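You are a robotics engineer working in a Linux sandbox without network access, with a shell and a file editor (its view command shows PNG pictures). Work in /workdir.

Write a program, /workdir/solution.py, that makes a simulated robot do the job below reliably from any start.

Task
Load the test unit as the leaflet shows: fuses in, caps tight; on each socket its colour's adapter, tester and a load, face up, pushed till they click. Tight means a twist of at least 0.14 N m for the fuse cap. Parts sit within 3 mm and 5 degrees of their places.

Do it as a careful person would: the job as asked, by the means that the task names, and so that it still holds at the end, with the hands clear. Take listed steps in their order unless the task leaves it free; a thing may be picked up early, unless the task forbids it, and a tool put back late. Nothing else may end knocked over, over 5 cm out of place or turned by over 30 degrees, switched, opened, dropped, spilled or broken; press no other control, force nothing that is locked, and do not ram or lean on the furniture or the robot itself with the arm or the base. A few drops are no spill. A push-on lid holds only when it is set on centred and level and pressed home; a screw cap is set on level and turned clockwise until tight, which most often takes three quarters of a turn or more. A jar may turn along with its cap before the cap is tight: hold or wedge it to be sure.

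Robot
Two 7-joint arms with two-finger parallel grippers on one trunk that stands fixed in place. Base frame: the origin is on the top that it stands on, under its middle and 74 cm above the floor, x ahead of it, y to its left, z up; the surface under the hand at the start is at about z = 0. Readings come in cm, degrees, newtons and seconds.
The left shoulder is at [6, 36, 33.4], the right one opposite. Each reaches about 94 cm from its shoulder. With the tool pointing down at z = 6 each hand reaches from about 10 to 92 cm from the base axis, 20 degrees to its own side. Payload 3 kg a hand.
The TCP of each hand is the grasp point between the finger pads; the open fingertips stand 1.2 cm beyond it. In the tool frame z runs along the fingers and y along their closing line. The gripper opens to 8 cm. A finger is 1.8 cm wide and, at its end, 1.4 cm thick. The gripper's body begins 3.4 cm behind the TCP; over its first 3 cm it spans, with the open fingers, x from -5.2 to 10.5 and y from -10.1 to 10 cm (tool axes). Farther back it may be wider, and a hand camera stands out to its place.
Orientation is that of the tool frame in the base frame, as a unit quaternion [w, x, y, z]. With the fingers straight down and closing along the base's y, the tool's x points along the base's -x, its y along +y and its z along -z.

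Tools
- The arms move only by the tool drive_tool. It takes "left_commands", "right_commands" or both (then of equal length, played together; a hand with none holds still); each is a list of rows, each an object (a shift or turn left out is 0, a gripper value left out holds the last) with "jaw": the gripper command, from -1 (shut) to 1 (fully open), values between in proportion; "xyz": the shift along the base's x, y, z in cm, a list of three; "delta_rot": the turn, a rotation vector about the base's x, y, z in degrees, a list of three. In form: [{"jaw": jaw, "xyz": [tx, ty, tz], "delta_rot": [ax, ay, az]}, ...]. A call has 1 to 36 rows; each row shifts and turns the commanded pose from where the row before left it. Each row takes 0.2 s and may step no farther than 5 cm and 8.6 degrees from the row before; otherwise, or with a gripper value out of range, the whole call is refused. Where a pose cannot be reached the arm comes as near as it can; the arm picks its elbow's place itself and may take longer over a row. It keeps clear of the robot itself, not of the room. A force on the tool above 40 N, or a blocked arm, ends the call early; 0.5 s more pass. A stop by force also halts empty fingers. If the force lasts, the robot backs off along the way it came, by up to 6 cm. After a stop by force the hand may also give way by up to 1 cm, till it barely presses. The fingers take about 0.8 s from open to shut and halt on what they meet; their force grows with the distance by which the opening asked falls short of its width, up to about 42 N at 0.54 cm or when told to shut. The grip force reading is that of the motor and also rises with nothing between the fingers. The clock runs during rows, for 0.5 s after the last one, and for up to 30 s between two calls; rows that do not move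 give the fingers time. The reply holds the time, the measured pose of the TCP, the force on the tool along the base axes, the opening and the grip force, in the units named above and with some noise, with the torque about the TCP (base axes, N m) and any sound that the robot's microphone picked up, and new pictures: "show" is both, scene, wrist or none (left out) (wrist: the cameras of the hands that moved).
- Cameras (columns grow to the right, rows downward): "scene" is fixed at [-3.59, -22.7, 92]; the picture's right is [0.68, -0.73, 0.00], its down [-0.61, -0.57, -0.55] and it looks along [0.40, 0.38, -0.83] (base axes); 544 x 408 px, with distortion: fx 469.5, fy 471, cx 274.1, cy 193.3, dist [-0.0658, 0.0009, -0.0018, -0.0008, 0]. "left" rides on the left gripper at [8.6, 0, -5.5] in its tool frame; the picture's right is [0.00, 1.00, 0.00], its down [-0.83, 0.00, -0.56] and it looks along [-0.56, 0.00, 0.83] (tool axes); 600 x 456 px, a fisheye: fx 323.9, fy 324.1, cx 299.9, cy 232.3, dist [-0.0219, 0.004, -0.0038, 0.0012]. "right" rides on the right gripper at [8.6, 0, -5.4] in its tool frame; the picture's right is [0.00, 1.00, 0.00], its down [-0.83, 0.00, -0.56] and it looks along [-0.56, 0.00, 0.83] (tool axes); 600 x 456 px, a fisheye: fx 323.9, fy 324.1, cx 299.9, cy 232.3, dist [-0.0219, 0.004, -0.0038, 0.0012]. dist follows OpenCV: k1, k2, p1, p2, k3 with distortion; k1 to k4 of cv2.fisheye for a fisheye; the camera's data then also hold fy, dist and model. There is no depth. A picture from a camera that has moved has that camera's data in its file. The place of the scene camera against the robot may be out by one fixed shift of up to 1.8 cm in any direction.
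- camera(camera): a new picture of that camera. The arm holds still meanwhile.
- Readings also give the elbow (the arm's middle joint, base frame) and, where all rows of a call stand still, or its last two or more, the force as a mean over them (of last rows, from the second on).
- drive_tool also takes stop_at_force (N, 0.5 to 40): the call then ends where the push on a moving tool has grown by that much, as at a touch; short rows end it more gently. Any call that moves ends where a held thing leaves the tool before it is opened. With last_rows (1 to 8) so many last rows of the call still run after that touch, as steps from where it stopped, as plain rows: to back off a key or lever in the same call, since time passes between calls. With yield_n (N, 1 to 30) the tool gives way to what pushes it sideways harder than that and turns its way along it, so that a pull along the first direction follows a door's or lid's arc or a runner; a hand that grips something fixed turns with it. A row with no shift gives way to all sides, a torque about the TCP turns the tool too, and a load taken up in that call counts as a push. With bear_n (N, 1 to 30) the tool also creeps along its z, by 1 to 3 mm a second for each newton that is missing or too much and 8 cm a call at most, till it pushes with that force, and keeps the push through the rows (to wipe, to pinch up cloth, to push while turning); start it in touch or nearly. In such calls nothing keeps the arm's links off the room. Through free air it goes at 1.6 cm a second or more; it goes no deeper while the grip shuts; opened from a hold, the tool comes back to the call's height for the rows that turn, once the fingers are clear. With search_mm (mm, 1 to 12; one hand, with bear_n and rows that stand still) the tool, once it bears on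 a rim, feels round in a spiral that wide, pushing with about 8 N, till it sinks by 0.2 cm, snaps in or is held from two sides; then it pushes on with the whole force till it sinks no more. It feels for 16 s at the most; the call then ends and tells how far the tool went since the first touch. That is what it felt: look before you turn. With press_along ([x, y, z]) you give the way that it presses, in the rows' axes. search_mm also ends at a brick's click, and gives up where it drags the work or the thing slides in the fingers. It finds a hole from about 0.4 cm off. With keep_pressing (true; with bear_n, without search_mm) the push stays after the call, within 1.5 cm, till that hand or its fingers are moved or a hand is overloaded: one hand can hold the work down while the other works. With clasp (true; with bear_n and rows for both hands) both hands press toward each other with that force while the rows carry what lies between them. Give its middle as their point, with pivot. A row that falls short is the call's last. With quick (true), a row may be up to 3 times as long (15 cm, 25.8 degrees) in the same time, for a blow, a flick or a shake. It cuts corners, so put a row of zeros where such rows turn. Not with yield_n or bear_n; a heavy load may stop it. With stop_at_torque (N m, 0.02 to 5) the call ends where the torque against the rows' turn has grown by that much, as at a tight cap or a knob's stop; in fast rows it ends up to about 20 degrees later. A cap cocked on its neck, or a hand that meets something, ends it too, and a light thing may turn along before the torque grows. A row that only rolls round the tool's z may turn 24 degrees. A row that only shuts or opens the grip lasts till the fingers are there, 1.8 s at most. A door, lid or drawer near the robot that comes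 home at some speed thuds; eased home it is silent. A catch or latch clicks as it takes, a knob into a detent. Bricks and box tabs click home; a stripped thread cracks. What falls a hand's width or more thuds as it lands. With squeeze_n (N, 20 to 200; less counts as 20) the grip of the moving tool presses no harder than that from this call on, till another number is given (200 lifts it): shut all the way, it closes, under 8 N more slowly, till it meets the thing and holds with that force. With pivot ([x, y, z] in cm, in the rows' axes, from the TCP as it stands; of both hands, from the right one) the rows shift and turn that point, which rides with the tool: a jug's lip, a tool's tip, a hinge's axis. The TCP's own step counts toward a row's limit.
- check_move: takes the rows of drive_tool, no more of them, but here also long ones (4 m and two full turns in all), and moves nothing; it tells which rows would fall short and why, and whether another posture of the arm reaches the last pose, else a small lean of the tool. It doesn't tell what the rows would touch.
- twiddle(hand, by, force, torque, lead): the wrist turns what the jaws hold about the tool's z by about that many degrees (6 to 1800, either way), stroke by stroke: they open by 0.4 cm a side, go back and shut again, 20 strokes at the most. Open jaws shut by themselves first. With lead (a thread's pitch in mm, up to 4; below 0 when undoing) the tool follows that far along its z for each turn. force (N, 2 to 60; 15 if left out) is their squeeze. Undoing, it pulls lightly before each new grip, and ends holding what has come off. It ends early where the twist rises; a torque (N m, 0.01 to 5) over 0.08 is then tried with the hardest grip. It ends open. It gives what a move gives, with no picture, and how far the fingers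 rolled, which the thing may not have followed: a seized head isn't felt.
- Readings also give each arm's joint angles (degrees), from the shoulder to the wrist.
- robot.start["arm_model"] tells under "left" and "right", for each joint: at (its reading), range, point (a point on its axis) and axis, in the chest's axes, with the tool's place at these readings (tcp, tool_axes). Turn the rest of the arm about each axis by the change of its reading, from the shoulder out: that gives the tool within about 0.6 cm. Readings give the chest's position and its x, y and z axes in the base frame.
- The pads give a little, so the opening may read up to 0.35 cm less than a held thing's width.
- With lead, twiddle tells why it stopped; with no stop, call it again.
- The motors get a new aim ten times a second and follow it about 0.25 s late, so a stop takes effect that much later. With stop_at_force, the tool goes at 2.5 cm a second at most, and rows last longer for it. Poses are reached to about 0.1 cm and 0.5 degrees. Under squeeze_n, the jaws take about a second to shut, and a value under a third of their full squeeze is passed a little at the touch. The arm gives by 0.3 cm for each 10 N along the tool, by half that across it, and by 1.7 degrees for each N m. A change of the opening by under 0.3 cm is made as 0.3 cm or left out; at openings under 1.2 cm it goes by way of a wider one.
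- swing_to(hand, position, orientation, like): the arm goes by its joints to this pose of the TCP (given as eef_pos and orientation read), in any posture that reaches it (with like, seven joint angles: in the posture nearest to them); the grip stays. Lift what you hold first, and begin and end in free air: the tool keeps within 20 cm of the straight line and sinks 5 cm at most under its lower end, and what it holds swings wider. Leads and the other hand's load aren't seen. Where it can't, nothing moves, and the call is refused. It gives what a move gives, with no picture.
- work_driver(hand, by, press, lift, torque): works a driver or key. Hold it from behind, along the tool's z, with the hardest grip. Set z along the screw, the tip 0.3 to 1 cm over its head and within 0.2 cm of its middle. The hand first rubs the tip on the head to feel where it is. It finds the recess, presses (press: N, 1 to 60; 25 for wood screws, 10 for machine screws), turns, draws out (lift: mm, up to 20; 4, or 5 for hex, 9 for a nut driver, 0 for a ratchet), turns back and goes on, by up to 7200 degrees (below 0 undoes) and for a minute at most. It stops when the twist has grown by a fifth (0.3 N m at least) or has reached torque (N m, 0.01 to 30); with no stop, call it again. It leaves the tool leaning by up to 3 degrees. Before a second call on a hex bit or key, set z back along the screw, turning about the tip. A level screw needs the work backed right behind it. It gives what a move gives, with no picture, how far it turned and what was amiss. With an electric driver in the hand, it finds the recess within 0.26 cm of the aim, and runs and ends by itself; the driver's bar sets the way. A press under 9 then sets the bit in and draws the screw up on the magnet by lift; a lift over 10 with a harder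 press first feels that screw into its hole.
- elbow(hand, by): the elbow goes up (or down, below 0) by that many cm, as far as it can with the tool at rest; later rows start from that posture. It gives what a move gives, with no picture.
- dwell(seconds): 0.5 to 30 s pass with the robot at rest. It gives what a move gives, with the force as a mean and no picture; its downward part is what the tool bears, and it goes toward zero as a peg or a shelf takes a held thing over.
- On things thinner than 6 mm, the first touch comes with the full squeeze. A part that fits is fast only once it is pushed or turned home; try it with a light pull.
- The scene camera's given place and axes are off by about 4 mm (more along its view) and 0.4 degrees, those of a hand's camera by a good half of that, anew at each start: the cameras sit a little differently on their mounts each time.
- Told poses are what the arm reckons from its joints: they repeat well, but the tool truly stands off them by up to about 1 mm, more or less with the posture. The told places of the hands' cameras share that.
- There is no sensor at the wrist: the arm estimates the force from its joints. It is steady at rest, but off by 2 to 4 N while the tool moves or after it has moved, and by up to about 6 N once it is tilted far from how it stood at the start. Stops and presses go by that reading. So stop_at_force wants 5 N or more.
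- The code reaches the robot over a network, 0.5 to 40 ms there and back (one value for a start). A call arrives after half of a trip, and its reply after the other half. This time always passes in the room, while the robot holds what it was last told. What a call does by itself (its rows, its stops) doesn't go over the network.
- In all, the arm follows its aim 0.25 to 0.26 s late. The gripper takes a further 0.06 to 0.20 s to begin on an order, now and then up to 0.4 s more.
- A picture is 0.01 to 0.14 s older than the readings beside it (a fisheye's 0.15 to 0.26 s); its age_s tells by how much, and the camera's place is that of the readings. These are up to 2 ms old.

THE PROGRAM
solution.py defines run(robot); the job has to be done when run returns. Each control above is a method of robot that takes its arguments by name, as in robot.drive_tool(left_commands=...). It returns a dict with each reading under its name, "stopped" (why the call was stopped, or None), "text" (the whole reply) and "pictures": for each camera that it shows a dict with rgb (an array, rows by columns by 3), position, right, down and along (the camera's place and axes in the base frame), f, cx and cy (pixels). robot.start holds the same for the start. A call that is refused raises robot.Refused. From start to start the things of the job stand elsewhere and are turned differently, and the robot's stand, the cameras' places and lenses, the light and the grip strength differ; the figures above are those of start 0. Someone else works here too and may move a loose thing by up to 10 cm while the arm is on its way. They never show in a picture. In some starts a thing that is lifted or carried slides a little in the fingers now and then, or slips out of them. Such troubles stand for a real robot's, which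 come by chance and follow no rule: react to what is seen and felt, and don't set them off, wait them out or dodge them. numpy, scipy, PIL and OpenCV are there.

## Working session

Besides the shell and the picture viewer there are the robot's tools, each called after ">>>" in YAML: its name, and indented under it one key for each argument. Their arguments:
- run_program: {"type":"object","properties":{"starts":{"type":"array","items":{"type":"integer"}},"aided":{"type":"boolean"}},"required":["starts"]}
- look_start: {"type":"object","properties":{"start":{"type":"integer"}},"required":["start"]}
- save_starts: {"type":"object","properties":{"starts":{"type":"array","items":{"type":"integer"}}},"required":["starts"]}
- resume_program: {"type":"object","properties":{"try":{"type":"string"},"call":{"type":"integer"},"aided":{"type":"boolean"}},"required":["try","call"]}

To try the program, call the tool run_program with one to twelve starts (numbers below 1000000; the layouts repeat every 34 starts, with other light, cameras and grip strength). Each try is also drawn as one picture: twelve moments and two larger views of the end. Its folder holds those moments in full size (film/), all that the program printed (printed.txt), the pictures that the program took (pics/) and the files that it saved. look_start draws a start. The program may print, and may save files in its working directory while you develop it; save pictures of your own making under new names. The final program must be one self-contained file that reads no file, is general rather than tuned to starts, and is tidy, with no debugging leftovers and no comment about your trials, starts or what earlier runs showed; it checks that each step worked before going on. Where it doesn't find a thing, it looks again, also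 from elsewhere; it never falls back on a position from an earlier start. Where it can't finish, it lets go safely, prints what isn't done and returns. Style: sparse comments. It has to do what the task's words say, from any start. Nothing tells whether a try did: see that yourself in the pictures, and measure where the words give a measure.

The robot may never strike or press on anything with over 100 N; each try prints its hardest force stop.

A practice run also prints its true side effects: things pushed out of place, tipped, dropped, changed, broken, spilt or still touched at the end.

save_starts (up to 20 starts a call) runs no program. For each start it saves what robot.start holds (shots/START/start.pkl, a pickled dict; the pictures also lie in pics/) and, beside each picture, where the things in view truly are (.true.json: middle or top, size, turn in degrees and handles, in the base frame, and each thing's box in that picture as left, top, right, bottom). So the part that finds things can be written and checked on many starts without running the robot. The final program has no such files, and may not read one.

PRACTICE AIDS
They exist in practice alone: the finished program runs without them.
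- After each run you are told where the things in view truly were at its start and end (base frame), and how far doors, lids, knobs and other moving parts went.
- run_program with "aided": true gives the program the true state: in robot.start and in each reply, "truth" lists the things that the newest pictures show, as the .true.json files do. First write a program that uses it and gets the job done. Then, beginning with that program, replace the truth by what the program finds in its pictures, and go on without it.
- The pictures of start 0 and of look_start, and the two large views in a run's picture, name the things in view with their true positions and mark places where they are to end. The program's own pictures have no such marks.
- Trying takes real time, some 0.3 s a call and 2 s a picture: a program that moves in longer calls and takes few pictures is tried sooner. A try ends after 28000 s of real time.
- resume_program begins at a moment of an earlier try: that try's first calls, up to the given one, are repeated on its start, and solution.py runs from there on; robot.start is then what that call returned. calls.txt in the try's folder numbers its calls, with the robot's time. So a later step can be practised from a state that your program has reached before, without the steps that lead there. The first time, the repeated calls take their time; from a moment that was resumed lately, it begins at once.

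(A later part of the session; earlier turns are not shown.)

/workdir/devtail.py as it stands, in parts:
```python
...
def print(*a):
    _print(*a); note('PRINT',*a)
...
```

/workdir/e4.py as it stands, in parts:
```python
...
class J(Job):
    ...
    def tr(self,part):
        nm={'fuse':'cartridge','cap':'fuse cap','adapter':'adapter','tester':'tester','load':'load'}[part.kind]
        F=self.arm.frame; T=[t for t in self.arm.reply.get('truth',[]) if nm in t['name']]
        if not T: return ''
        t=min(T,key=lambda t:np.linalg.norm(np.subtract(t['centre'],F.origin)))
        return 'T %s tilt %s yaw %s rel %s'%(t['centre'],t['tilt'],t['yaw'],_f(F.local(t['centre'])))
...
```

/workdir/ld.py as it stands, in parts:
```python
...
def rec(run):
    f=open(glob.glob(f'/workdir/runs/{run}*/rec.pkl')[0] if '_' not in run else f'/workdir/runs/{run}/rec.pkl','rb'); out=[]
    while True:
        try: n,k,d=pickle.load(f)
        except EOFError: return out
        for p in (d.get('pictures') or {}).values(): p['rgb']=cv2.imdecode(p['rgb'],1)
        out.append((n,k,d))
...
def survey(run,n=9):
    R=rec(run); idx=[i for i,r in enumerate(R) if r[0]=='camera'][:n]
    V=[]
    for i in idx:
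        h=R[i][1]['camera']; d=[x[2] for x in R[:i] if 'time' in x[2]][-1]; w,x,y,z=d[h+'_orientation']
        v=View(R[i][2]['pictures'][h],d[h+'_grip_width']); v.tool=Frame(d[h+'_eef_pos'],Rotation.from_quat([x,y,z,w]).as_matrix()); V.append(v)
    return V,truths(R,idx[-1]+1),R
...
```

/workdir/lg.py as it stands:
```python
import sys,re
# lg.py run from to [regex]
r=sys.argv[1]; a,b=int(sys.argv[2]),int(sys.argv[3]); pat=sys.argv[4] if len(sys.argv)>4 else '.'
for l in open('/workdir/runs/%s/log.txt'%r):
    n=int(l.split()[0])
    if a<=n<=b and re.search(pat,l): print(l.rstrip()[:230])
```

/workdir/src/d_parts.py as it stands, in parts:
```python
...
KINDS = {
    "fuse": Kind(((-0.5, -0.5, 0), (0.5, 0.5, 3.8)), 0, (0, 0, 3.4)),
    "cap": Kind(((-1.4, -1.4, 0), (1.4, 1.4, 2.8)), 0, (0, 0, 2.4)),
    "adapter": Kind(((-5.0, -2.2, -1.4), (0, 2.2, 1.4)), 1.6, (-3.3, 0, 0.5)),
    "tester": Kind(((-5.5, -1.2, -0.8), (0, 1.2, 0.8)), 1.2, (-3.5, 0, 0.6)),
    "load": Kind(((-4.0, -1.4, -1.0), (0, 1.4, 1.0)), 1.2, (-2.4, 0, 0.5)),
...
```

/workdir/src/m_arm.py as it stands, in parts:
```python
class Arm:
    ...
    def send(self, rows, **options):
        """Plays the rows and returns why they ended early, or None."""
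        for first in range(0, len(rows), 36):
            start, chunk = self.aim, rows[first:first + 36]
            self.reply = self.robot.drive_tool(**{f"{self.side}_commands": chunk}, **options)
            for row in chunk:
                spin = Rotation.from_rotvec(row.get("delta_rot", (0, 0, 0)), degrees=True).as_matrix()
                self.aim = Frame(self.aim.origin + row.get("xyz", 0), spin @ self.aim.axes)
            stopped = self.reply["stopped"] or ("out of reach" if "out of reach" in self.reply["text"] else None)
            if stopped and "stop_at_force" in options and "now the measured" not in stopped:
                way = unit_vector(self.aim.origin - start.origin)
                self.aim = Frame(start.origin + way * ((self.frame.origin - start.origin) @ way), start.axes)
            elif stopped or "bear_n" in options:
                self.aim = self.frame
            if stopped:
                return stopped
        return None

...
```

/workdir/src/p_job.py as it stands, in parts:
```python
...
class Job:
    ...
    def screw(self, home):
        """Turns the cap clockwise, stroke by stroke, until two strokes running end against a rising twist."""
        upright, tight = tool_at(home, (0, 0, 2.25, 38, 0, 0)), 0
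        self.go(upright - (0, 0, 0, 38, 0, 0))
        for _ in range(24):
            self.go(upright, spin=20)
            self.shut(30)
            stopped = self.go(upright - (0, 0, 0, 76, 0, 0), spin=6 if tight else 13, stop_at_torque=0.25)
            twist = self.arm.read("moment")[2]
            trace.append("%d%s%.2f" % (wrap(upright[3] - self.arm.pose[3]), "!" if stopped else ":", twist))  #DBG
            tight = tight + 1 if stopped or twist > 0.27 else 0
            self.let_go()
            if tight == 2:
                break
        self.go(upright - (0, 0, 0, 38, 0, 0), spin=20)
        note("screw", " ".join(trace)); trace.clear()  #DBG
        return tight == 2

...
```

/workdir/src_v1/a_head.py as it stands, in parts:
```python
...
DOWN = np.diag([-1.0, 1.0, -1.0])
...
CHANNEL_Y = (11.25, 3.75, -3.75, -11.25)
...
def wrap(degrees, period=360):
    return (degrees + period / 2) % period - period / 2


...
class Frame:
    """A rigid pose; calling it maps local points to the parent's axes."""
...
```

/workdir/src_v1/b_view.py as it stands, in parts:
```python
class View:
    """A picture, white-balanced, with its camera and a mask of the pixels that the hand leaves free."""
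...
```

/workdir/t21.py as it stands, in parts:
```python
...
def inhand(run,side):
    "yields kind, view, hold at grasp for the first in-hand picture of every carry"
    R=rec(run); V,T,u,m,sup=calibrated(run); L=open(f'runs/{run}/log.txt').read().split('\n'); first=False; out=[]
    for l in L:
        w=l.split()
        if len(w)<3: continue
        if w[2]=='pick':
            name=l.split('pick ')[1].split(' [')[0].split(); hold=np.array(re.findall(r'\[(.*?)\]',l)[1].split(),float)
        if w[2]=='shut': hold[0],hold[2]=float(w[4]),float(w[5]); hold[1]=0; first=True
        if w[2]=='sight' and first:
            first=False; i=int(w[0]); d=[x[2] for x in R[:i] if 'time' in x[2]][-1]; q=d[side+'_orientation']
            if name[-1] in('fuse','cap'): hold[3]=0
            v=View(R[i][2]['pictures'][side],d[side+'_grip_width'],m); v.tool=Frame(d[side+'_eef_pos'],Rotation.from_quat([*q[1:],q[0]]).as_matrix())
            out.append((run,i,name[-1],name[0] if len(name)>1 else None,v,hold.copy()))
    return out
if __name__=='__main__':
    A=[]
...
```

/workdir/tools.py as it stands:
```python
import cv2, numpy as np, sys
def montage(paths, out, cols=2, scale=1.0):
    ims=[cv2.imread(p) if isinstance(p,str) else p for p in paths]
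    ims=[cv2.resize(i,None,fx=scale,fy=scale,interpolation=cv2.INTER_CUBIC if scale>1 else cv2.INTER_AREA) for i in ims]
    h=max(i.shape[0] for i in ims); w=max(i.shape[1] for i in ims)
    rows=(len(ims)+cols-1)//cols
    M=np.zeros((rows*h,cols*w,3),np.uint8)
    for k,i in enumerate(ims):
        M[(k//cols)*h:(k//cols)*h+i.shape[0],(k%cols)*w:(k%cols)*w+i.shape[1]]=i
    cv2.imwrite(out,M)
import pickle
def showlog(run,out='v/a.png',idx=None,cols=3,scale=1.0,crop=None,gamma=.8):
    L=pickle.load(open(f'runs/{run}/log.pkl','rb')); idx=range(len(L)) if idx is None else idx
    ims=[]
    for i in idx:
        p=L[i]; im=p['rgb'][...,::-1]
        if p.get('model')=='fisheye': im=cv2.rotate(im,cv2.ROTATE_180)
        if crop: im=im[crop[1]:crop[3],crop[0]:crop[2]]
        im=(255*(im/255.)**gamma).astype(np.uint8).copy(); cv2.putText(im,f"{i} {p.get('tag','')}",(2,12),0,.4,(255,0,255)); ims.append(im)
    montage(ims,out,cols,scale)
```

```bash
cd /workdir && grep -n "twiddle" e*.py t*.py | cut -c1-220 | head; cat > t27.py <<'EOF'
from ld import *
import pickle
def raw(run):
    f=open(f'/workdir/runs/{run}/rec.pkl','rb')
    while True:
        try: n,k,d=pickle.load(f)
        except EOFError: return
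        yield n,k,d
def yaw(d,h):
    w,x,y,z=d[h+'_orientation']; return Rotation.from_matrix(Rotation.from_quat([x,y,z,w]).as_matrix()@DOWN).as_euler('ZYX',degrees=True)[0]
if __name__=='__main__':
  for run in sys.argv[1:]:
    last=None; line=[]; cur=None; tot=0
    for i,(n,k,d) in enumerate(raw(run)):
        if n=='drive_tool' and 'stop_at_torque' in k:
            h='left' if 'left_commands' in k else 'right'; p=np.array(d[h+'_eef_pos'])
            def cap(d):
                T=[t for t in d.get('truth',[]) if t['name']=='fuse cap' and np.linalg.norm(np.subtract(t['centre'],p)[:2])<1]
                return T[0] if T else None
            a,b=cap(last),cap(d)
            if cur!=round(p[1]/3): print(' '.join(line),'TOT',tot); line=['%s y%.0f:'%(run,p[1])]; cur=round(p[1]/3); tot=0
            dc=wrap(a['yaw']-b['yaw']) if a and b else np.nan; tot+=dc
            line.append('%.0f/%.0f%s%.2f'%(wrap(yaw(last,h)-yaw(d,h)),dc,'!' if d['stopped'] else ':',d[h+'_moment'][2]-last[h+'_moment'][2]))
            if i<200 and b and len(line)==2: print(b)
        if 'time' in d: last=d
    print(' '.join(line),'TOT',tot)
EOF
python3 t27.py 030_start{11,5,0,1,2}
```

```text
 TOT 0
030_start11 y-9: 76/nan:0.03 76/nan:0.06 76/nan:-0.13 76/nan:-0.02 76/nan:0.05 76/nan:0.19 14/nan!0.19 76/nan:-0.20 23/nan!0.19 47/nan!0.16 TOT nan
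{'name': 'fuse cap', 'centre': [49.7, -16.2, 7.7], 'size': [2.8, 2.8, 2.8], 'yaw': 56.0, 'tilt': 0, 'foot_top_z': [6.2, 9.1]}
030_start11 y-16: 76/76:-0.03 76/76:-0.20 76/76:-0.08 76/76:0.17 76/76:-0.24 76/76:-0.18 77/76:0.03 76/76:-0.15 77/77:-0.09 5/5!0.08 76/75:-0.05 76/76:0.18 76/77:0.04 76/76:0.00 75/75:0.09 8/5!-0.09 TOT 1074.0
030_start11 y-24: 76/76:0.04 76/76:-0.18 76/77:-0.33 76/76:0.00 77/77:-0.13 77/77:-0.13 29/29!0.10 77/77:-0.29 76/76:-0.05 76/76:0.14 76/76:-0.07 76/76:0.05 76/76:0.01 76/77:0.09 36/36!0.18 76/22:0.01 TOT 1080.0
030_start11 y-31: 36/36!0.34 76/77:-0.13 76/76:-0.08 76/77:-0.24 76/76:-0.22 76/75:0.19 76/77:0.23 TOT 494.0
 TOT 0
{'name': 'fuse cap', 'centre': [49.7, 31.2, 7.7], 'size': [2.8, 2.8, 2.8], 'yaw': -137.0, 'tilt': 0, 'foot_top_z': [6.3, 9.1]}
030_start5 y31: 76/76:0.18 76/76:-0.10 69/70!0.15 21/20!0.16 76/76:0.07 35/35!0.29 33/33!0.30 40/40!0.18 76/76:0.18 76/76:-0.03 76/76:0.00 67/67!0.16 76/77:0.24 76/76:-0.20 76/76:-0.07 76/76:-0.02 76/55:0.03 1/-9!-0.23 61/8!0.00 TOT 1080.0
030_start5 y24: 76/76:0.05 76/76:-0.18 76/76:0.13 76/76:0.10 76/76:-0.19 76/76:-0.15 76/75:-0.16 48/48!0.29 76/76:-0.02 76/76:0.09 76/76:0.06 76/76:0.14 75/76:0.04 76/75:-0.19 33/38!0.17 7/7!-0.15 TOT 1079.0
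030_start5 y16: 76/76:-0.22 76/76:-0.10 55/55!0.16 76/75:-0.12 76/76:-0.11 76/76:-0.07 76/76:0.15 76/75:0.00 76/76:0.09 76/76:-0.04 76/76:0.08 72/71!0.38 76/77:0.00 76/76:0.16 45/36!0.01 11/3!-0.17 TOT 1076.0
030_start5 y9: 76/nan:-0.21 76/nan:0.03 76/nan:-0.03 76/nan:-0.08 76/nan:-0.05 76/nan:-0.11 76/nan:-0.19 76/nan:-0.09 76/nan:-0.21 76/nan:0.04 76/nan:-0.07 76/nan:-0.23 47/nan!0.18 35/nan!0.18 TOT nan
 TOT 0
030_start0 y31: 76/nan:0.11 76/nan:-0.04 76/nan:0.15 76/nan:-0.07 76/nan:0.03 76/nan:0.06 76/nan:0.18 76/nan:-0.03 76/nan:-0.08 76/nan:0.06 76/nan:0.08 76/nan:-0.06 76/nan:-0.19 76/nan:0.24 72/nan!-0.20 8/nan!-0.08 TOT nan
030_start0 y24: 76/76:-0.11 76/76:0.01 76/76:0.03 76/76:-0.17 76/76:-0.02 76/76:0.05 76/76:-0.05 76/76:-0.05 76/75:-0.05 76/75:-0.08 76/76:0.08 76/76:-0.02 76/76:-0.23 76/76:0.15 10/2!0.24 18/11!0.02 TOT 1075.0
030_start0 y16: 76/75:0.04 76/77:-0.02 76/75:-0.08 76/76:-0.04 76/75:0.12 76/76:-0.18 76/76:-0.02 76/76:0.24 76/76:0.00 76/76:-0.13 76/76:-0.08 76/76:0.05 30/31!0.16 40/40!0.14 TOT 981.0
030_start0 y9: 76/76:0.06 76/76:-0.06 76/76:-0.08 76/76:-0.03 76/76:-0.03 76/76:0.07 76/76:0.12 76/76:-0.04 76/75:0.05 76/75:-0.05 76/76:-0.16 76/76:0.08 76/76:0.08 76/74:0.15 14/19!0.00 10/0!0.05 TOT 1079.0
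 TOT 0
030_start1 y31: 76/nan:-0.03 76/nan:0.09 76/nan:-0.03 76/nan:0.04 76/nan:0.16 76/nan:0.12 76/nan:-0.11 76/nan:0.12 76/nan:-0.01 76/nan:-0.07 76/nan:0.15 76/nan:0.02 76/nan:-0.01 76/nan:0.07 12/nan!-0.01 14/nan!-0.39 TOT nan
030_start1 y24: 76/76:-0.01 76/76:-0.05 76/75:0.01 76/76:0.11 76/76:0.11 76/75:-0.10 76/76:-0.05 76/76:0.06 76/75:0.13 76/77:0.12 76/76:-0.13 76/76:-0.13 76/76:-0.19 76/76:-0.03 12/8!-0.02 4/8!0.02 TOT 1078.0
030_start1 y16: 76/75:-0.08 15/16!0.25 76/76:0.08 76/76:0.10 76/76:0.11 76/76:-0.02 76/76:0.04 76/75:-0.05 76/76:0.13 76/75:-0.23 77/76:-0.08 76/76:0.02 76/76:-0.10 76/76:0.01 75/76!-0.02 11/2!-0.05 TOT 1079.0
030_start1 y9: 76/76:0.07 76/76:-0.10 76/76:0.02 76/76:0.11 76/76:0.04 76/75:-0.06 76/75:-0.11 76/75:0.15 76/76:-0.02 76/76:-0.05 76/76:0.04 76/76:0.05 76/76:0.05 76/76:0.19 9/8!0.03 16/7!-0.17 TOT 1076.0
 TOT 0
{'name': 'fuse cap', 'centre': [49.7, -8.7, 7.7], 'size': [2.8, 2.8, 2.8], 'yaw': -167.0, 'tilt': 0, 'foot_top_z': [6.3, 9.1]}
030_start2 y-9: 76/76:0.01 76/76:0.07 77/77:-0.26 77/77:0.00 77/77:0.05 76/76:0.08 77/76:-0.05 76/77:0.03 76/76:0.11 77/76:0.07 76/77:0.02 76/76:0.11 76/76:-0.05 76/77:0.11 11/11!-0.16 3/2!-0.14 TOT 1083.0
030_start2 y-16: 76/76:-0.01 76/76:0.13 76/77:0.02 76/76:0.03 76/76:0.14 76/76:0.12 76/76:0.02 76/76:0.05 77/77:0.09 76/76:0.08 76/76:0.08 76/76:-0.03 77/77:-0.03 75/75!-0.09 8/9!-0.18 TOT 1075.0
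030_start2 y-24: 77/77:0.03 76/76:-0.11 77/77:0.00 76/76:0.11 77/77:0.05 77/77:-0.07 77/76:0.06 76/77:0.02 77/77:-0.06 76/76:0.03 76/76:-0.05 76/76:0.01 77/76:0.24 75/75!-0.07 7/7!-0.13 TOT 1076.0
030_start2 y-31: 76/nan:0.11 76/nan:-0.11 76/nan:-0.04 77/nan:-0.08 76/nan:-0.07 76/nan:0.08 76/nan:0.12 76/nan:0.00 76/nan:-0.09 77/nan:0.00 76/nan:0.12 76/nan:-0.06 76/nan:-0.07 76/nan:0.05 13/nan!-0.09 11/nan!-0.08 TOT nan
```

```bash
cd /workdir && cat > t28.py <<'EOF'
from t27 import *
def show(run,a,b):
    for i,(n,k,d) in enumerate(raw(run)):
        if a<=i<=b and n=='drive_tool':
            h='left' if 'left_commands' in k else 'right'; p=np.array(d[h+'_eef_pos'])
            if p[2]>6: continue
            T=[t for t in d.get('truth',[]) if abs(t['centre'][1]-p[1])<1.5 and t['centre'][0]>28 and 2<t['centre'][2]<5 and t['name'][:4] in('load','usb ','powe')]
            w,x,y,z=d[h+'_orientation']; e=Rotation.from_matrix(Rotation.from_quat([x,y,z,w]).as_matrix()@DOWN).as_euler('ZYX',degrees=True)
            print(i,p,e.round(1),np.array(d[h+'_wrist_force']),{a:v for a,v in k.items() if a in('stop_at_force','bear_n')},d.get('heard',''),' '.join('%s%s/%s'%(t['name'][0],t['centre'][::2],t['tilt']) for t in sorted(T,key=lambda t:-t['centre'][0])))
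if __name__=='__main__': show(sys.argv[1],int(sys.argv[2]),int(sys.argv[3]))
EOF
python3 lg.py 030_start6 600 900 "pick|hand|below|at |search|seen|push" | cut -c1-110; python3 t28.py 030_start6 715 811
```

```text
609 870 hand 0.86 [0.01 -0.11]
613 877 push [-0.13 -11.18 3.21] snap  the force on the tool changed by as muc
613 877 at blue adapter [-0.13 0.01 0.07]
618 881 seen 0.97 [-0.11 0 0.03]
618 881 pick red tester [-24.98 -27.85] 1.18 [-3.5 0 0.71 0 8 0] 3.90 True
629 897 hand 0.84 [0.03 -0.58]
629 897 below 0.90 [-0.11 0 0.02] -0.06
633 905 push [-5.18 11.34 3.24] snap  the force on the tool changed by as muc
633 905 at red tester [-0.08 0.06 0.02]
638 908 seen 0.83 [-0.14 0.03 0]
638 908 pick yellow tester [-22.54 -20.81] 0.80 [-3.5 0 0.6 0 0 0] 3.90 True
648 922 hand 0.81 [-0.01 -0.48]
648 922 below 0.94 [-0.13 -0.03 0.02] 0.21
652 930 push [-5.22 3.82 3.27] snap  the force on the tool changed by as muc
652 930 at yellow tester [-0.06 0.06 0.04]
657 933 seen 0.95 [-0.14 -0.03 0.03]
657 933 pick green tester [-12.77 -23.04] 2.22 [-3.5 0 0.6 0 0 0] 3.90 True
667 948 hand 0.57 [0.05 0]
667 948 below 0.97 [-0.12 0 0.02] 0.04
671 955 push [-5.16 -3.69 3.26] snap  the force on the tool changed by as muc
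671 955 at green tester [-0.03 0.03 0.03]
676 959 seen 0.95 [-0.12 -0.03 0.02]
676 959 pick blue tester [-12.53 -17.81] 0.88 [-3.5 0 0.6 0 0 0] 3.90 True
686 971 hand 0.82 [0.03 0.09]
686 971 below 0.98 [-0.11 -0 0.02] 0.04
690 979 push [-5.14 -11.11 3.26] snap  the force on the tool changed by as muc
690 979 at blue tester [0.03 0.04 -0.03]
695 982 seen 0.95 [-0.16 0.01 0.02]
695 982 pick load [-28.17 -13.07] 0.88 [-2.4 0 0.5 0 0 0] 4.30 True
705 996 hand 0.79 [0.11 -2.11]
705 996 below 0.94 [-0.08 -0.05 0.01] -0.16
709 1002 push [-11.81 -3.55 3.16] None the force on the tool changed by as much
709 1002 at load [-1.16 0.09 -0.07]
710 1020 search [-1.12 0.07 0.07] None
714 1022 hand 0.77 [0.15 -1.74]
714 1022 below 0.88 [-0.06 0.01 0.01] 0.01
718 1028 push [-11.82 -3.61 3.41] None the force on the tool changed by as much
718 1028 at load [-1.2 0.06 0.03]
719 1045 search [-1.19 0.03 0.12] None
723 1048 hand 0.92 [-0 -0.06]
723 1048 below 0.91 [-0.03 0 0.01] 0.11
727 1054 push [-11.74 -3.62 3.07] None the force on the tool changed by as much
727 1054 at load [-1.12 0.06 0.04]
728 1058 ODD stopped in row 1 (left hand): it sank and bears again, or is held from two sides; the commanded p
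728 1058 search [-0.2 0.03 0.24] snap
733 1062 seen 0.94 [-0.22 0.01 0.01]
733 1062 pick load [-3.62 -31.26] 1.50 [-2.4 0 0.59 0 15 0] 4.30 True
743 1077 hand 0.90 [0.12 2.13]
743 1077 below 0.93 [-0.08 0.05 0.01] -0.15
747 1084 push [-10.86 11.26 3.3] snap  the force on the tool changed by as muc
747 1084 at load [-0.21 -0.02 0.11]
752 1088 seen 0.72 [-0.37 0.03 -0.01]
752 1088 pick load [-1.84 -21.45] 2.43 [-2.4 0 1 0 0 0] 4.30 True
762 1102 hand 0.79 [0.76 -0.67]
762 1102 below 0.95 [-0.08 0.04 0.01] -0.38
766 1109 push [-10.9 -11.19 3.26] snap  the force on the tool changed by as muc
766 1109 at load [-0.23 -0.03 0.1]
772 1114 seen 0.50 [-0.28 -0.03 -0.01]
772 1114 pick load [-11 -29.63] 7.28 [-1.4 0 0.5 -90 0 0] 6.70 False
783 1129 hand 0.61 [0.2 -12.12]
787 1136 pick load [-26 -13.5] 1.10 [-2.4 0 0.59 0 15 0] 4.30 True
800 1155 hand 0.77 [0.02 1.56]
800 1155 below 0.92 [-0.07 -0.04 0.01] 0.16
804 1162 push [-10.71 3.86 3.21] snap  the force on the tool changed by as muc
804 1162 at load [-0.13 0.08 0.01]
810 1168 seen 0.84 [-0.14 0 0]
716 [30.09 16.3   4.05] [-0.  -1.8  0.2] [ 0.1 -0.9  0.7] {'stop_at_force': 10}  p[43.3, 3.2]/90 u[37.7, 3.2]/90 l[31.2, 3.4]/90
717 [30.38 16.33  4.02] [-0.  -1.8  0.2] [-0.5 -0.9  0. ] {}  p[43.3, 3.2]/90 u[37.7, 3.2]/90 l[31.5, 3.4]/90
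718 [30.69 16.37  4.02] [-0.2 -1.5  0.2] [-2.  -1.5 -1.2] {'stop_at_force': 24}  p[43.3, 3.2]/90 u[37.7, 3.2]/90 l[31.8, 3.4]/89
719 [30.7  16.34  4.11] [ 0.  -1.4 -0.6] [-9.6 -0.1 -1.1] {'bear_n': 24}  p[43.3, 3.2]/90 u[37.7, 3.2]/90 l[31.8, 3.4]/89
720 [30.37 16.26  4.14] [-0.1 -1.7  0.1] [-0.7 -0.6 -1.3] {}  p[43.3, 3.2]/90 u[37.7, 3.2]/90 l[31.5, 3.5]/89
725 [30.17 16.23  3.7 ] [-0.  -1.9  0.2] [-0.7 -0.3 -0.8] {'stop_at_force': 10}  p[43.3, 3.2]/90 u[37.7, 3.2]/90 l[31.3, 3.0]/90
726 [30.37 16.34  3.75] [-0.  -1.9  0.2] [-1.7 -1.1 -1. ] {}  p[43.3, 3.2]/90 u[37.7, 3.2]/90 l[31.5, 3.1]/90
727 [30.77 16.36  3.68] [-0.3 -1.3  0.3] [-3.2 -0.8 -1. ] {'stop_at_force': 24}  p[43.3, 3.2]/90 u[37.7, 3.1]/92 l[31.9, 3.0]/89
728 [31.69 16.33  3.88] [-0.3 -0.8 -0.1] [-2.5 -0.7 -1.3] {'bear_n': 24} snap p[43.3, 3.2]/90 u[37.7, 3.1]/90 l[32.8, 3.2]/89
729 [31.69 16.34  3.89] [-0.3 -0.8 -0.1] [-2.1 -0.6 -1.4] {}  p[43.3, 3.2]/90 u[37.7, 3.1]/90 l[32.8, 3.2]/89
730 [31.7  16.33  3.89] [-0.3 -0.8 -0.1] [-0.2 -0.6 -2.1] {}  p[43.3, 3.2]/90 u[37.7, 3.1]/91 l[32.8, 3.1]/89
736 [ 40.91 -11.26   5.24] [-0.9 15.1  0.1] [ 0.2  0.5 -0.4] {'stop_at_force': 12}  
738 [ 40.73 -11.27   4.94] [-0.9 15.1 -0. ] [-0.1 -0.6  0.4] {}  
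739 [ 40.78 -11.29   1.67] [-0.9 15.1  0.1] [-0.6 -1.4  0.7] {'stop_at_force': 9}  
740 [ 40.8  -11.3    1.69] [-1.4 15.1  0. ] [-0.5 -2.1  0.4] {}  
745 [29.99 31.27  3.89] [-0.3 17.  -0.2] [-0.9 -0.4 -1.1] {'stop_at_force': 10}  p[43.3, 3.2]/91 u[37.7, 3.1]/91
746 [30.28 31.26  4.02] [-0.3 17.  -0.2] [-1.1 -0.6 -2.1] {}  p[43.3, 3.2]/91 u[37.7, 3.1]/91
747 [31.59 31.24  4.02] [-0.2 17.1  0.1] [ 3.9 -1.2 -0.7] {'stop_at_force': 24} snap p[43.3, 3.2]/90 u[37.6, 3.2]/90
748 [31.59 31.28  4.08] [-0.2 16.9 -0. ] [ 4.2 -1.5 -0.7] {}  p[43.3, 3.2]/90 u[37.6, 3.2]/89
749 [31.6  31.28  4.07] [-0.2 16.8 -0. ] [-1.  -1.5 -0.4] {}  p[43.3, 3.2]/91 u[37.6, 2.9]/95
755 [42.67 -1.59  5.63] [20.1 -0.   0.2] [0.1 1.  1.1] {'stop_at_force': 12}  
757 [42.69 -1.61  5.38] [20.7 -0.   0.2] [ 0.7 -0.1  0.3] {}  
758 [42.6  -1.59  2.02] [20.7 -0.   0.2] [-0.2 -1.   1.4] {'stop_at_force': 9}  
759 [42.6  -1.61  2.09] [20.7 -0.   0.2] [-1.1 -1.3  0.7] {}  
764 [29.96  8.8   4.92] [-0.8 -0.8 -0.1] [-0.6 -0.1  0. ] {'stop_at_force': 10}  p[43.3, 3.2]/90 l[31.1, 3.2]/89
765 [30.31  8.89  4.92] [-0.7 -0.8 -0.1] [-0.3  0.2 -0.5] {}  p[43.3, 3.2]/90 l[31.4, 3.1]/89
766 [31.58  8.79  5.  ] [-0.7 -0.3 -0.1] [ 4.5 -0.7 -0.7] {'stop_at_force': 24} snap p[43.3, 3.2]/90 l[32.6, 3.2]/89
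767 [31.52  8.76  5.02] [-0.6 -0.6 -0.2] [ 5.1 -0.8 -1. ] {}  p[43.3, 3.2]/90 l[32.6, 3.3]/89
768 [31.53  8.75  5.02] [-0.5 -0.6 -0.3] [ 0.3 -0.9 -0.8] {}  p[43.3, 3.2]/90 l[32.6, 2.4]/95
775 [34.47 -9.73  5.18] [-95.2   0.1   0.1] [-1.8 -0.4 -0.2] {'stop_at_force': 12}  
777 [34.5  -9.59  4.93] [-95.1   0.    0. ] [-1.4 -0.5  0.5] {}  
778 [34.54 -9.57  1.6 ] [-95.3   0.1   0.1] [ 0.3 -0.8 -1. ] {'stop_at_force': 9}  
779 [34.54 -9.57  1.59] [-95.1   0.    0.2] [ 0.6 -0.6 -1. ] {}  
784 [19.53  6.44  2.88] [-90.1 -12.   -0.1] [-0.7 -1.  -0.3] {}  
785 [19.49  6.47  2.06] [-90.1 -11.9  -0.1] [ 0.2 -1.6  1.6] {'stop_at_force': 6}  
786 [19.49  6.47  2.05] [-90.1 -11.9  -0.1] [ 0.3 -1.1  0.9] {}  
792 [18.48  6.51  5.23] [ 0.1 15.1  0.1] [0.3 0.2 1.3] {'stop_at_force': 12}  
794 [18.51  6.08  4.97] [-0.5 15.1  0.1] [-0.7  1.1  0.2] {}  
795 [18.56  6.1   1.61] [-0.5 15.1  0.1] [-1.7 -0.6 -0.2] {'stop_at_force': 9}  
796 [18.55  6.1   1.6 ] [-0.5 15.1  0.1] [-1.5 -0.9 -0.3] {}  
802 [30.19 23.78  3.85] [ 0.1 14.8  0. ] [-1.1 -0.7 -1.1] {'stop_at_force': 10}  p[43.3, 3.2]/90 u[37.7, 3.2]/90 l[31.1, 3.2]/90
803 [30.47 23.76  3.81] [ 0.2 14.8  0. ] [-0.4 -1.4 -1.5] {}  p[43.3, 3.2]/90 u[37.7, 3.2]/90 l[31.4, 3.2]/90
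804 [31.85 23.84  3.76] [-0.3 15.6  0.1] [-1.8 -1.3 -0.3] {'stop_at_force': 24} snap p[43.3, 3.2]/90 u[37.7, 3.1]/90 l[32.8, 3.2]/89
805 [31.82 23.78  3.78] [ 0.3 15.1  0.3] [-2.3 -0.4 -0.8] {}  p[43.3, 3.2]/90 u[37.7, 3.1]/90 l[32.8, 3.1]/90
806 [31.83 23.79  3.78] [ 0.2 14.9 -0.2] [-0.8 -0.8 -1. ] {}  p[43.3, 3.2]/90 u[37.7, 3.1]/91 l[32.8, 3.1]/91
```

```bash
cd /workdir && cat > t29.py <<'EOF'
from t27 import *
import re,collections
C=collections.Counter()
for run in sys.argv[1:]:
    L=[l.split() for l in open(f'runs/{run}/log.txt')]
    at={int(l[0]):l for l in L if l[2]=='at'}; se={int(l[0]):l for l in L if l[2]=='search'}
    hands={int(l[0]):' '.join(l[3:]) for l in L if l[2]=='hand'}
    last=None; D=[]
    for i,(n,k,d) in enumerate(raw(run)):
        D.append((n,{a:v for a,v in k.items() if 'commands' not in a},{a:v for a,v in d.items() if a not in('pictures','text')},'left' if 'left_commands' in k else 'right'))
    for i,l in at.items():
        kind=[w for w in l if w in KINDS][0]; v=[float(x) for x in re.findall(r'-?[\d.]+',' '.join(l[3:]))]
        rim={'fuse':v[2]>1.2,'cap':v[2]>.45}.get(kind,v[0]<.28-KINDS[kind].nose)
        res='direct'
        if i+1 in se:
            w=[float(x) for x in re.findall(r'-?\d[\d.]*',' '.join(se[i+1][3:]))]
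            res='searchfail' if {'fuse':w[2]>1.2,'cap':w[2]>.45}.get(kind,w[0]<.28-KINDS[kind].nose) else 'search'
        C[kind,res,'snap' if 'snap' in str(D[i][2].get('heard')) else '']+=1
        if kind in('load','tester') and (kind=='load' or res!='direct'):
            d=D[i-1][2]; h=D[i][3]; p=np.array(d[h+'_eef_pos'])
            T=sorted([t for t in d.get('truth',[]) if abs(t['centre'][1]-p[1])<1.5 and t['centre'][0]>28 and 2<t['centre'][2]<5 and t['name'][:4] in('load','usb ','powe')],key=lambda t:-t['centre'][0])
            ty=min([y+c for y in(20,-20,30) for c in CHANNEL_Y],key=lambda y:abs(y-p[1]))
            print(run[9:],i,kind,res,'dy %.2f %.2f'%(p[1]-ty,D[i][2][h+'_eef_pos'][1]-ty),'x %.2f'%v[0],D[i][2].get('heard') or '','Fx %.0f'%D[i][2][h+'_wrist_force'][0],' '.join('%s%s/%s'%(t['name'][0],t['centre'][2],t['tilt']) for t in T[1:]),hands.get(max([j for j in hands if j<i])))
print(sorted(C.items()))
EOF
python3 t29.py 030_start{0..11}
```

```text
0 770 load direct dy 0.09 0.16 x -0.01 snap Fx -22 u3.1/91 l3.2/90 0.66 [0.08 0.48]
0 789 load direct dy -0.06 0.01 x -0.15 snap Fx -1 u3.2/90 l3.2/90 0.68 [0.02 0.57]
0 852 load direct dy 0.08 0.10 x 0.11 snap Fx -21 u3.1/90 0.67 [0.02 -0.97]
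0 887 load direct dy 0.02 0.04 x -0.15 snap Fx -1  0.92 [-0 0.24]
1 708 load direct dy -0.08 0.00 x -0.16 snap Fx 2 u3.1/90 l3.2/90 0.89 [0.03 1.84]
1 727 load direct dy -0.15 -0.07 x -0.13 snap Fx -3 u3.2/90 l3.3/90 0.70 [-0.05 1.94]
1 763 load direct dy 0.01 0.03 x -0.07 snap Fx 1 u3.1/91 l3.3/90 0.74 [0.04 0.79]
1 798 load direct dy -0.03 0.02 x -0.20 snap Fx -1  0.88 [-0.07 -0.24]
2 640 load direct dy 0.06 0.01 x -0.16 snap Fx -3 u3.1/90 0.69 [0.08 1.45]
2 660 load direct dy 0.05 -0.03 x -0.18 snap Fx -3 u3.2/90 l3.3/90 0.67 [-0.08 -1.36]
2 696 load search dy 0.20 0.12 x -1.18  Fx -2 u3.2/90 l3.3/90 0.80 [-0.02 2.06]
2 731 load search dy 0.03 0.03 x -1.17  Fx -2  0.79 [0.03 1.62]
3 679 load search dy -0.16 -0.12 x -1.15  Fx 1 u3.1/92 l3.2/90 0.68 [0.04 0.28]
3 700 load search dy -0.20 -0.14 x -1.16  Fx 2 u3.1/91 l3.2/90 0.80 [-0.04 2.59]
3 720 load direct dy -0.17 -0.07 x -0.06 snap Fx -23 u3.2/91 0.76 [0.05 -0.02]
3 756 load search dy -0.12 -0.10 x -1.17  Fx -1  0.82 [-0.05 0.27]
4 792 tester searchfail dy 0.05 0.05 x -0.99  Fx -2  0.64 [0.12 0.27]
4 801 tester searchfail dy 0.06 0.03 x -0.95  Fx -3  0.71 [-0.01 0.04]
4 982 load direct dy -0.01 0.02 x -0.22 snap Fx -3 u3.2/90 l3.2/90 0.73 [0 1.34]
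4 1018 load direct dy 0.14 0.10 x -0.17 snap Fx -4 u3.2/90 0.77 [0.06 -0.27]
4 1052 load direct dy 0.13 0.12 x -0.12 snap Fx -2 u3.2/90 l3.3/88 0.53 [0.14 1.58]
5 652 tester search dy 0.22 0.28 x -1.00  Fx -1 u3.2/88 0.81 [-0.05 -0.03]
5 673 load direct dy 0.17 0.25 x 0.00 snap Fx -24 u3.1/91 l3.1/90 0.88 [-0.01 0.06]
5 692 load search dy 0.27 0.33 x -1.11  Fx -0 u3.1/91 0.66 [-0.02 0.76]
5 713 load direct dy 0.39 0.35 x 0.43 snap Fx -12  0.66 [0.04 1.33]
5 749 load direct dy 0.20 0.23 x -0.14 snap Fx -0 u3.2/90 l3.3/90 0.82 [-0.06 2.05]
6 709 load searchfail dy 0.09 0.18 x -1.16  Fx -2 u3.2/90 l3.0/88 0.79 [0.11 -2.11]
6 718 load searchfail dy 0.08 0.12 x -1.20  Fx -2 u3.2/90 l3.4/90 0.77 [0.15 -1.74]
6 727 load search dy 0.09 0.11 x -1.12  Fx -3 u3.2/90 l3.1/90 0.92 [-0 -0.06]
6 747 load direct dy 0.01 -0.01 x -0.21 snap Fx 4 u3.1/91 0.90 [0.12 2.13]
6 766 load direct dy 0.14 0.04 x -0.23 snap Fx 4 l3.1/89 0.79 [0.76 -0.67]
6 804 load direct dy 0.01 0.09 x -0.13 snap Fx -2 u3.2/90 l3.2/90 0.77 [0.02 1.56]
7 648 tester search dy -0.06 -0.05 x -0.93  Fx -2 u3.2/86 0.56 [0.12 0.75]
7 669 load direct dy -0.04 0.00 x -0.16 snap Fx -2 u3.1/90 0.77 [0.07 1.26]
7 689 load searchfail dy -0.12 -0.16 x -1.18  Fx -2 u3.1/91 l3.4/91 0.60 [0.2 -1.38]
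7 699 load searchfail dy -0.05 -0.03 x -1.23  Fx -1 u3.1/90 l3.6/91 0.56 [-0.02 -0.18]
7 708 load direct dy -0.03 -0.06 x -0.61  Fx -4 u3.1/90 l3.1/88 0.63 [-0.11 3.3]
7 728 load searchfail dy -0.27 -0.24 x -1.06  Fx -2 u3.1/92 l3.4/85 0.67 [0.13 5.13]
7 737 load direct dy 0.07 0.00 x -0.47  Fx -4 u3.2/90 l3.5/85 0.67 [-0.05 -3.19]
7 775 load direct dy -0.07 -0.09 x -0.65  Fx -2  0.78 [0.27 -0.89]
7 815 load search dy -0.11 -0.19 x -0.98  Fx -1 u3.0/92 l3.3/90 0.73 [0.04 -0.12]
8 755 load search dy 0.05 0.11 x -1.13  Fx -2 u3.1/91 0.91 [-0.02 1.45]
8 776 load direct dy -0.05 0.04 x -0.06 snap Fx -24 u3.1/91 l3.2/90 0.58 [0.04 1.07]
8 795 load direct dy -0.04 -0.03 x -0.09 snap Fx -3 u3.2/90 l3.2/90 0.88 [-0.01 0.72]
8 831 load direct dy 0.03 0.06 x -0.08 snap Fx -3  0.91 [0.06 0.95]
9 662 load direct dy -0.11 -0.11 x 0.02 snap Fx -25 u3.1/91 0.84 [0.06 0.34]
9 683 load direct dy -0.12 -0.17 x -0.07 snap Fx -24 u3.1/90 l3.2/90 0.77 [0.1 2.2]
9 727 load direct dy -0.06 -0.11 x -0.12 snap Fx -2 l3.2/90 0.43 [-0.03 0.38]
9 746 load direct dy -0.08 -0.06 x -0.13 snap Fx 1 u3.1/91 l3.2/90 0.63 [-0.1 -0.13]
10 712 load search dy 0.01 0.03 x -1.09  Fx -0 u3.1/90 l3.3/90 0.65 [-0.06 1.43]
10 732 load searchfail dy 0.01 0.07 x -1.17  Fx 0 u3.1/91 0.79 [-0.03 0.24]
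10 741 load searchfail dy -0.08 -0.10 x -1.15  Fx 0 u3.2/90 0.88 [0.03 0.73]
10 750 load search dy -0.19 -0.12 x -1.00  Fx -2 u3.2/90 0.59 [-0.03 0.36]
10 786 load search dy 0.08 0.07 x -1.03  Fx 0 u3.1/92 l3.3/90 0.70 [-0.04 -0.01]
10 825 load direct dy -0.08 0.02 x 0.02 snap Fx -0  0.81 [0.03 0.63]
11 594 load direct dy -0.01 -0.10 x -0.22 snap Fx -3 u3.2/90 0.67 [0.04 1.07]
11 613 load search dy 0.02 0.04 x -1.14  Fx -3 u3.2/90 l3.3/90 0.83 [-0.04 -2.58]
11 650 load direct dy 0.01 -0.05 x 0.02  Fx -24 u3.1/91 l2.9/82 0.38 [-0.21 7.49]
11 689 load direct dy 0.02 -0.04 x -0.10 snap Fx -3 l3.3/90 0.65 [0 1.44]
11 726 load search dy 0.01 -0.09 x -1.05  Fx -2 u2.8/95 l3.2/90 0.72 [0.02 0.98]
[(('adapter', 'direct', 'snap'), 42), (('adapter', 'search', ''), 6), (('cap', 'direct', ''), 41), (('cap', 'search', ''), 6), (('fuse', 'direct', ''), 12), (('fuse', 'search', ''), 35), (('load', 'direct', ''), 4), (('load', 'direct', 'snap'), 31), (('load', 'search', ''), 14), (('load', 'searchfail', ''), 7), (('tester', 'direct', ''), 1), (('tester', 'direct', 'snap'), 45), (('tester', 'search', ''), 2), (('tester', 'searchfail', ''), 2)]
```

```bash
cd /workdir && cat > t30.py <<'EOF'
from t27 import *
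import re
def views(run,calls):
    out={}; last=None
    for i,(n,k,d) in enumerate(raw(run)):
        if 'time' in d: last=d
        if i in calls:
            h=k['camera']; p=d['pictures'][h]; p['rgb']=cv2.imdecode(p['rgb'],1); w,x,y,z=last[h+'_orientation']
            v=View(p,last[h+'_grip_width']); v.tool=Frame(last[h+'_eef_pos'],Rotation.from_quat([x,y,z,w]).as_matrix()); v.truth=last.get('truth'); out[i]=v
    return out
if __name__=='__main__':
    ims=[]
    for run,calls in (('030_start7',(665,685,724,771)),('030_start11',(646,)),('030_start6',(705,762,800))):
        for i,v in views(run,calls).items():
            im=np.uint8(255*np.clip(v.rgb/230,0,1)**.8)[200:456,170:430,::-1]
            im=cv2.resize(cv2.rotate(im,cv2.ROTATE_180),None,fx=1.5,fy=1.5,interpolation=cv2.INTER_CUBIC); cv2.putText(im,'%s %d'%(run[9:],i),(5,15),0,.5,(255,0,255)); ims.append(im)
    cv2.imwrite('v/a.png',np.vstack([np.hstack(ims[:4]),np.hstack(ims[4:])]))
EOF
python3 t30.py
```

```text
(no output)
```

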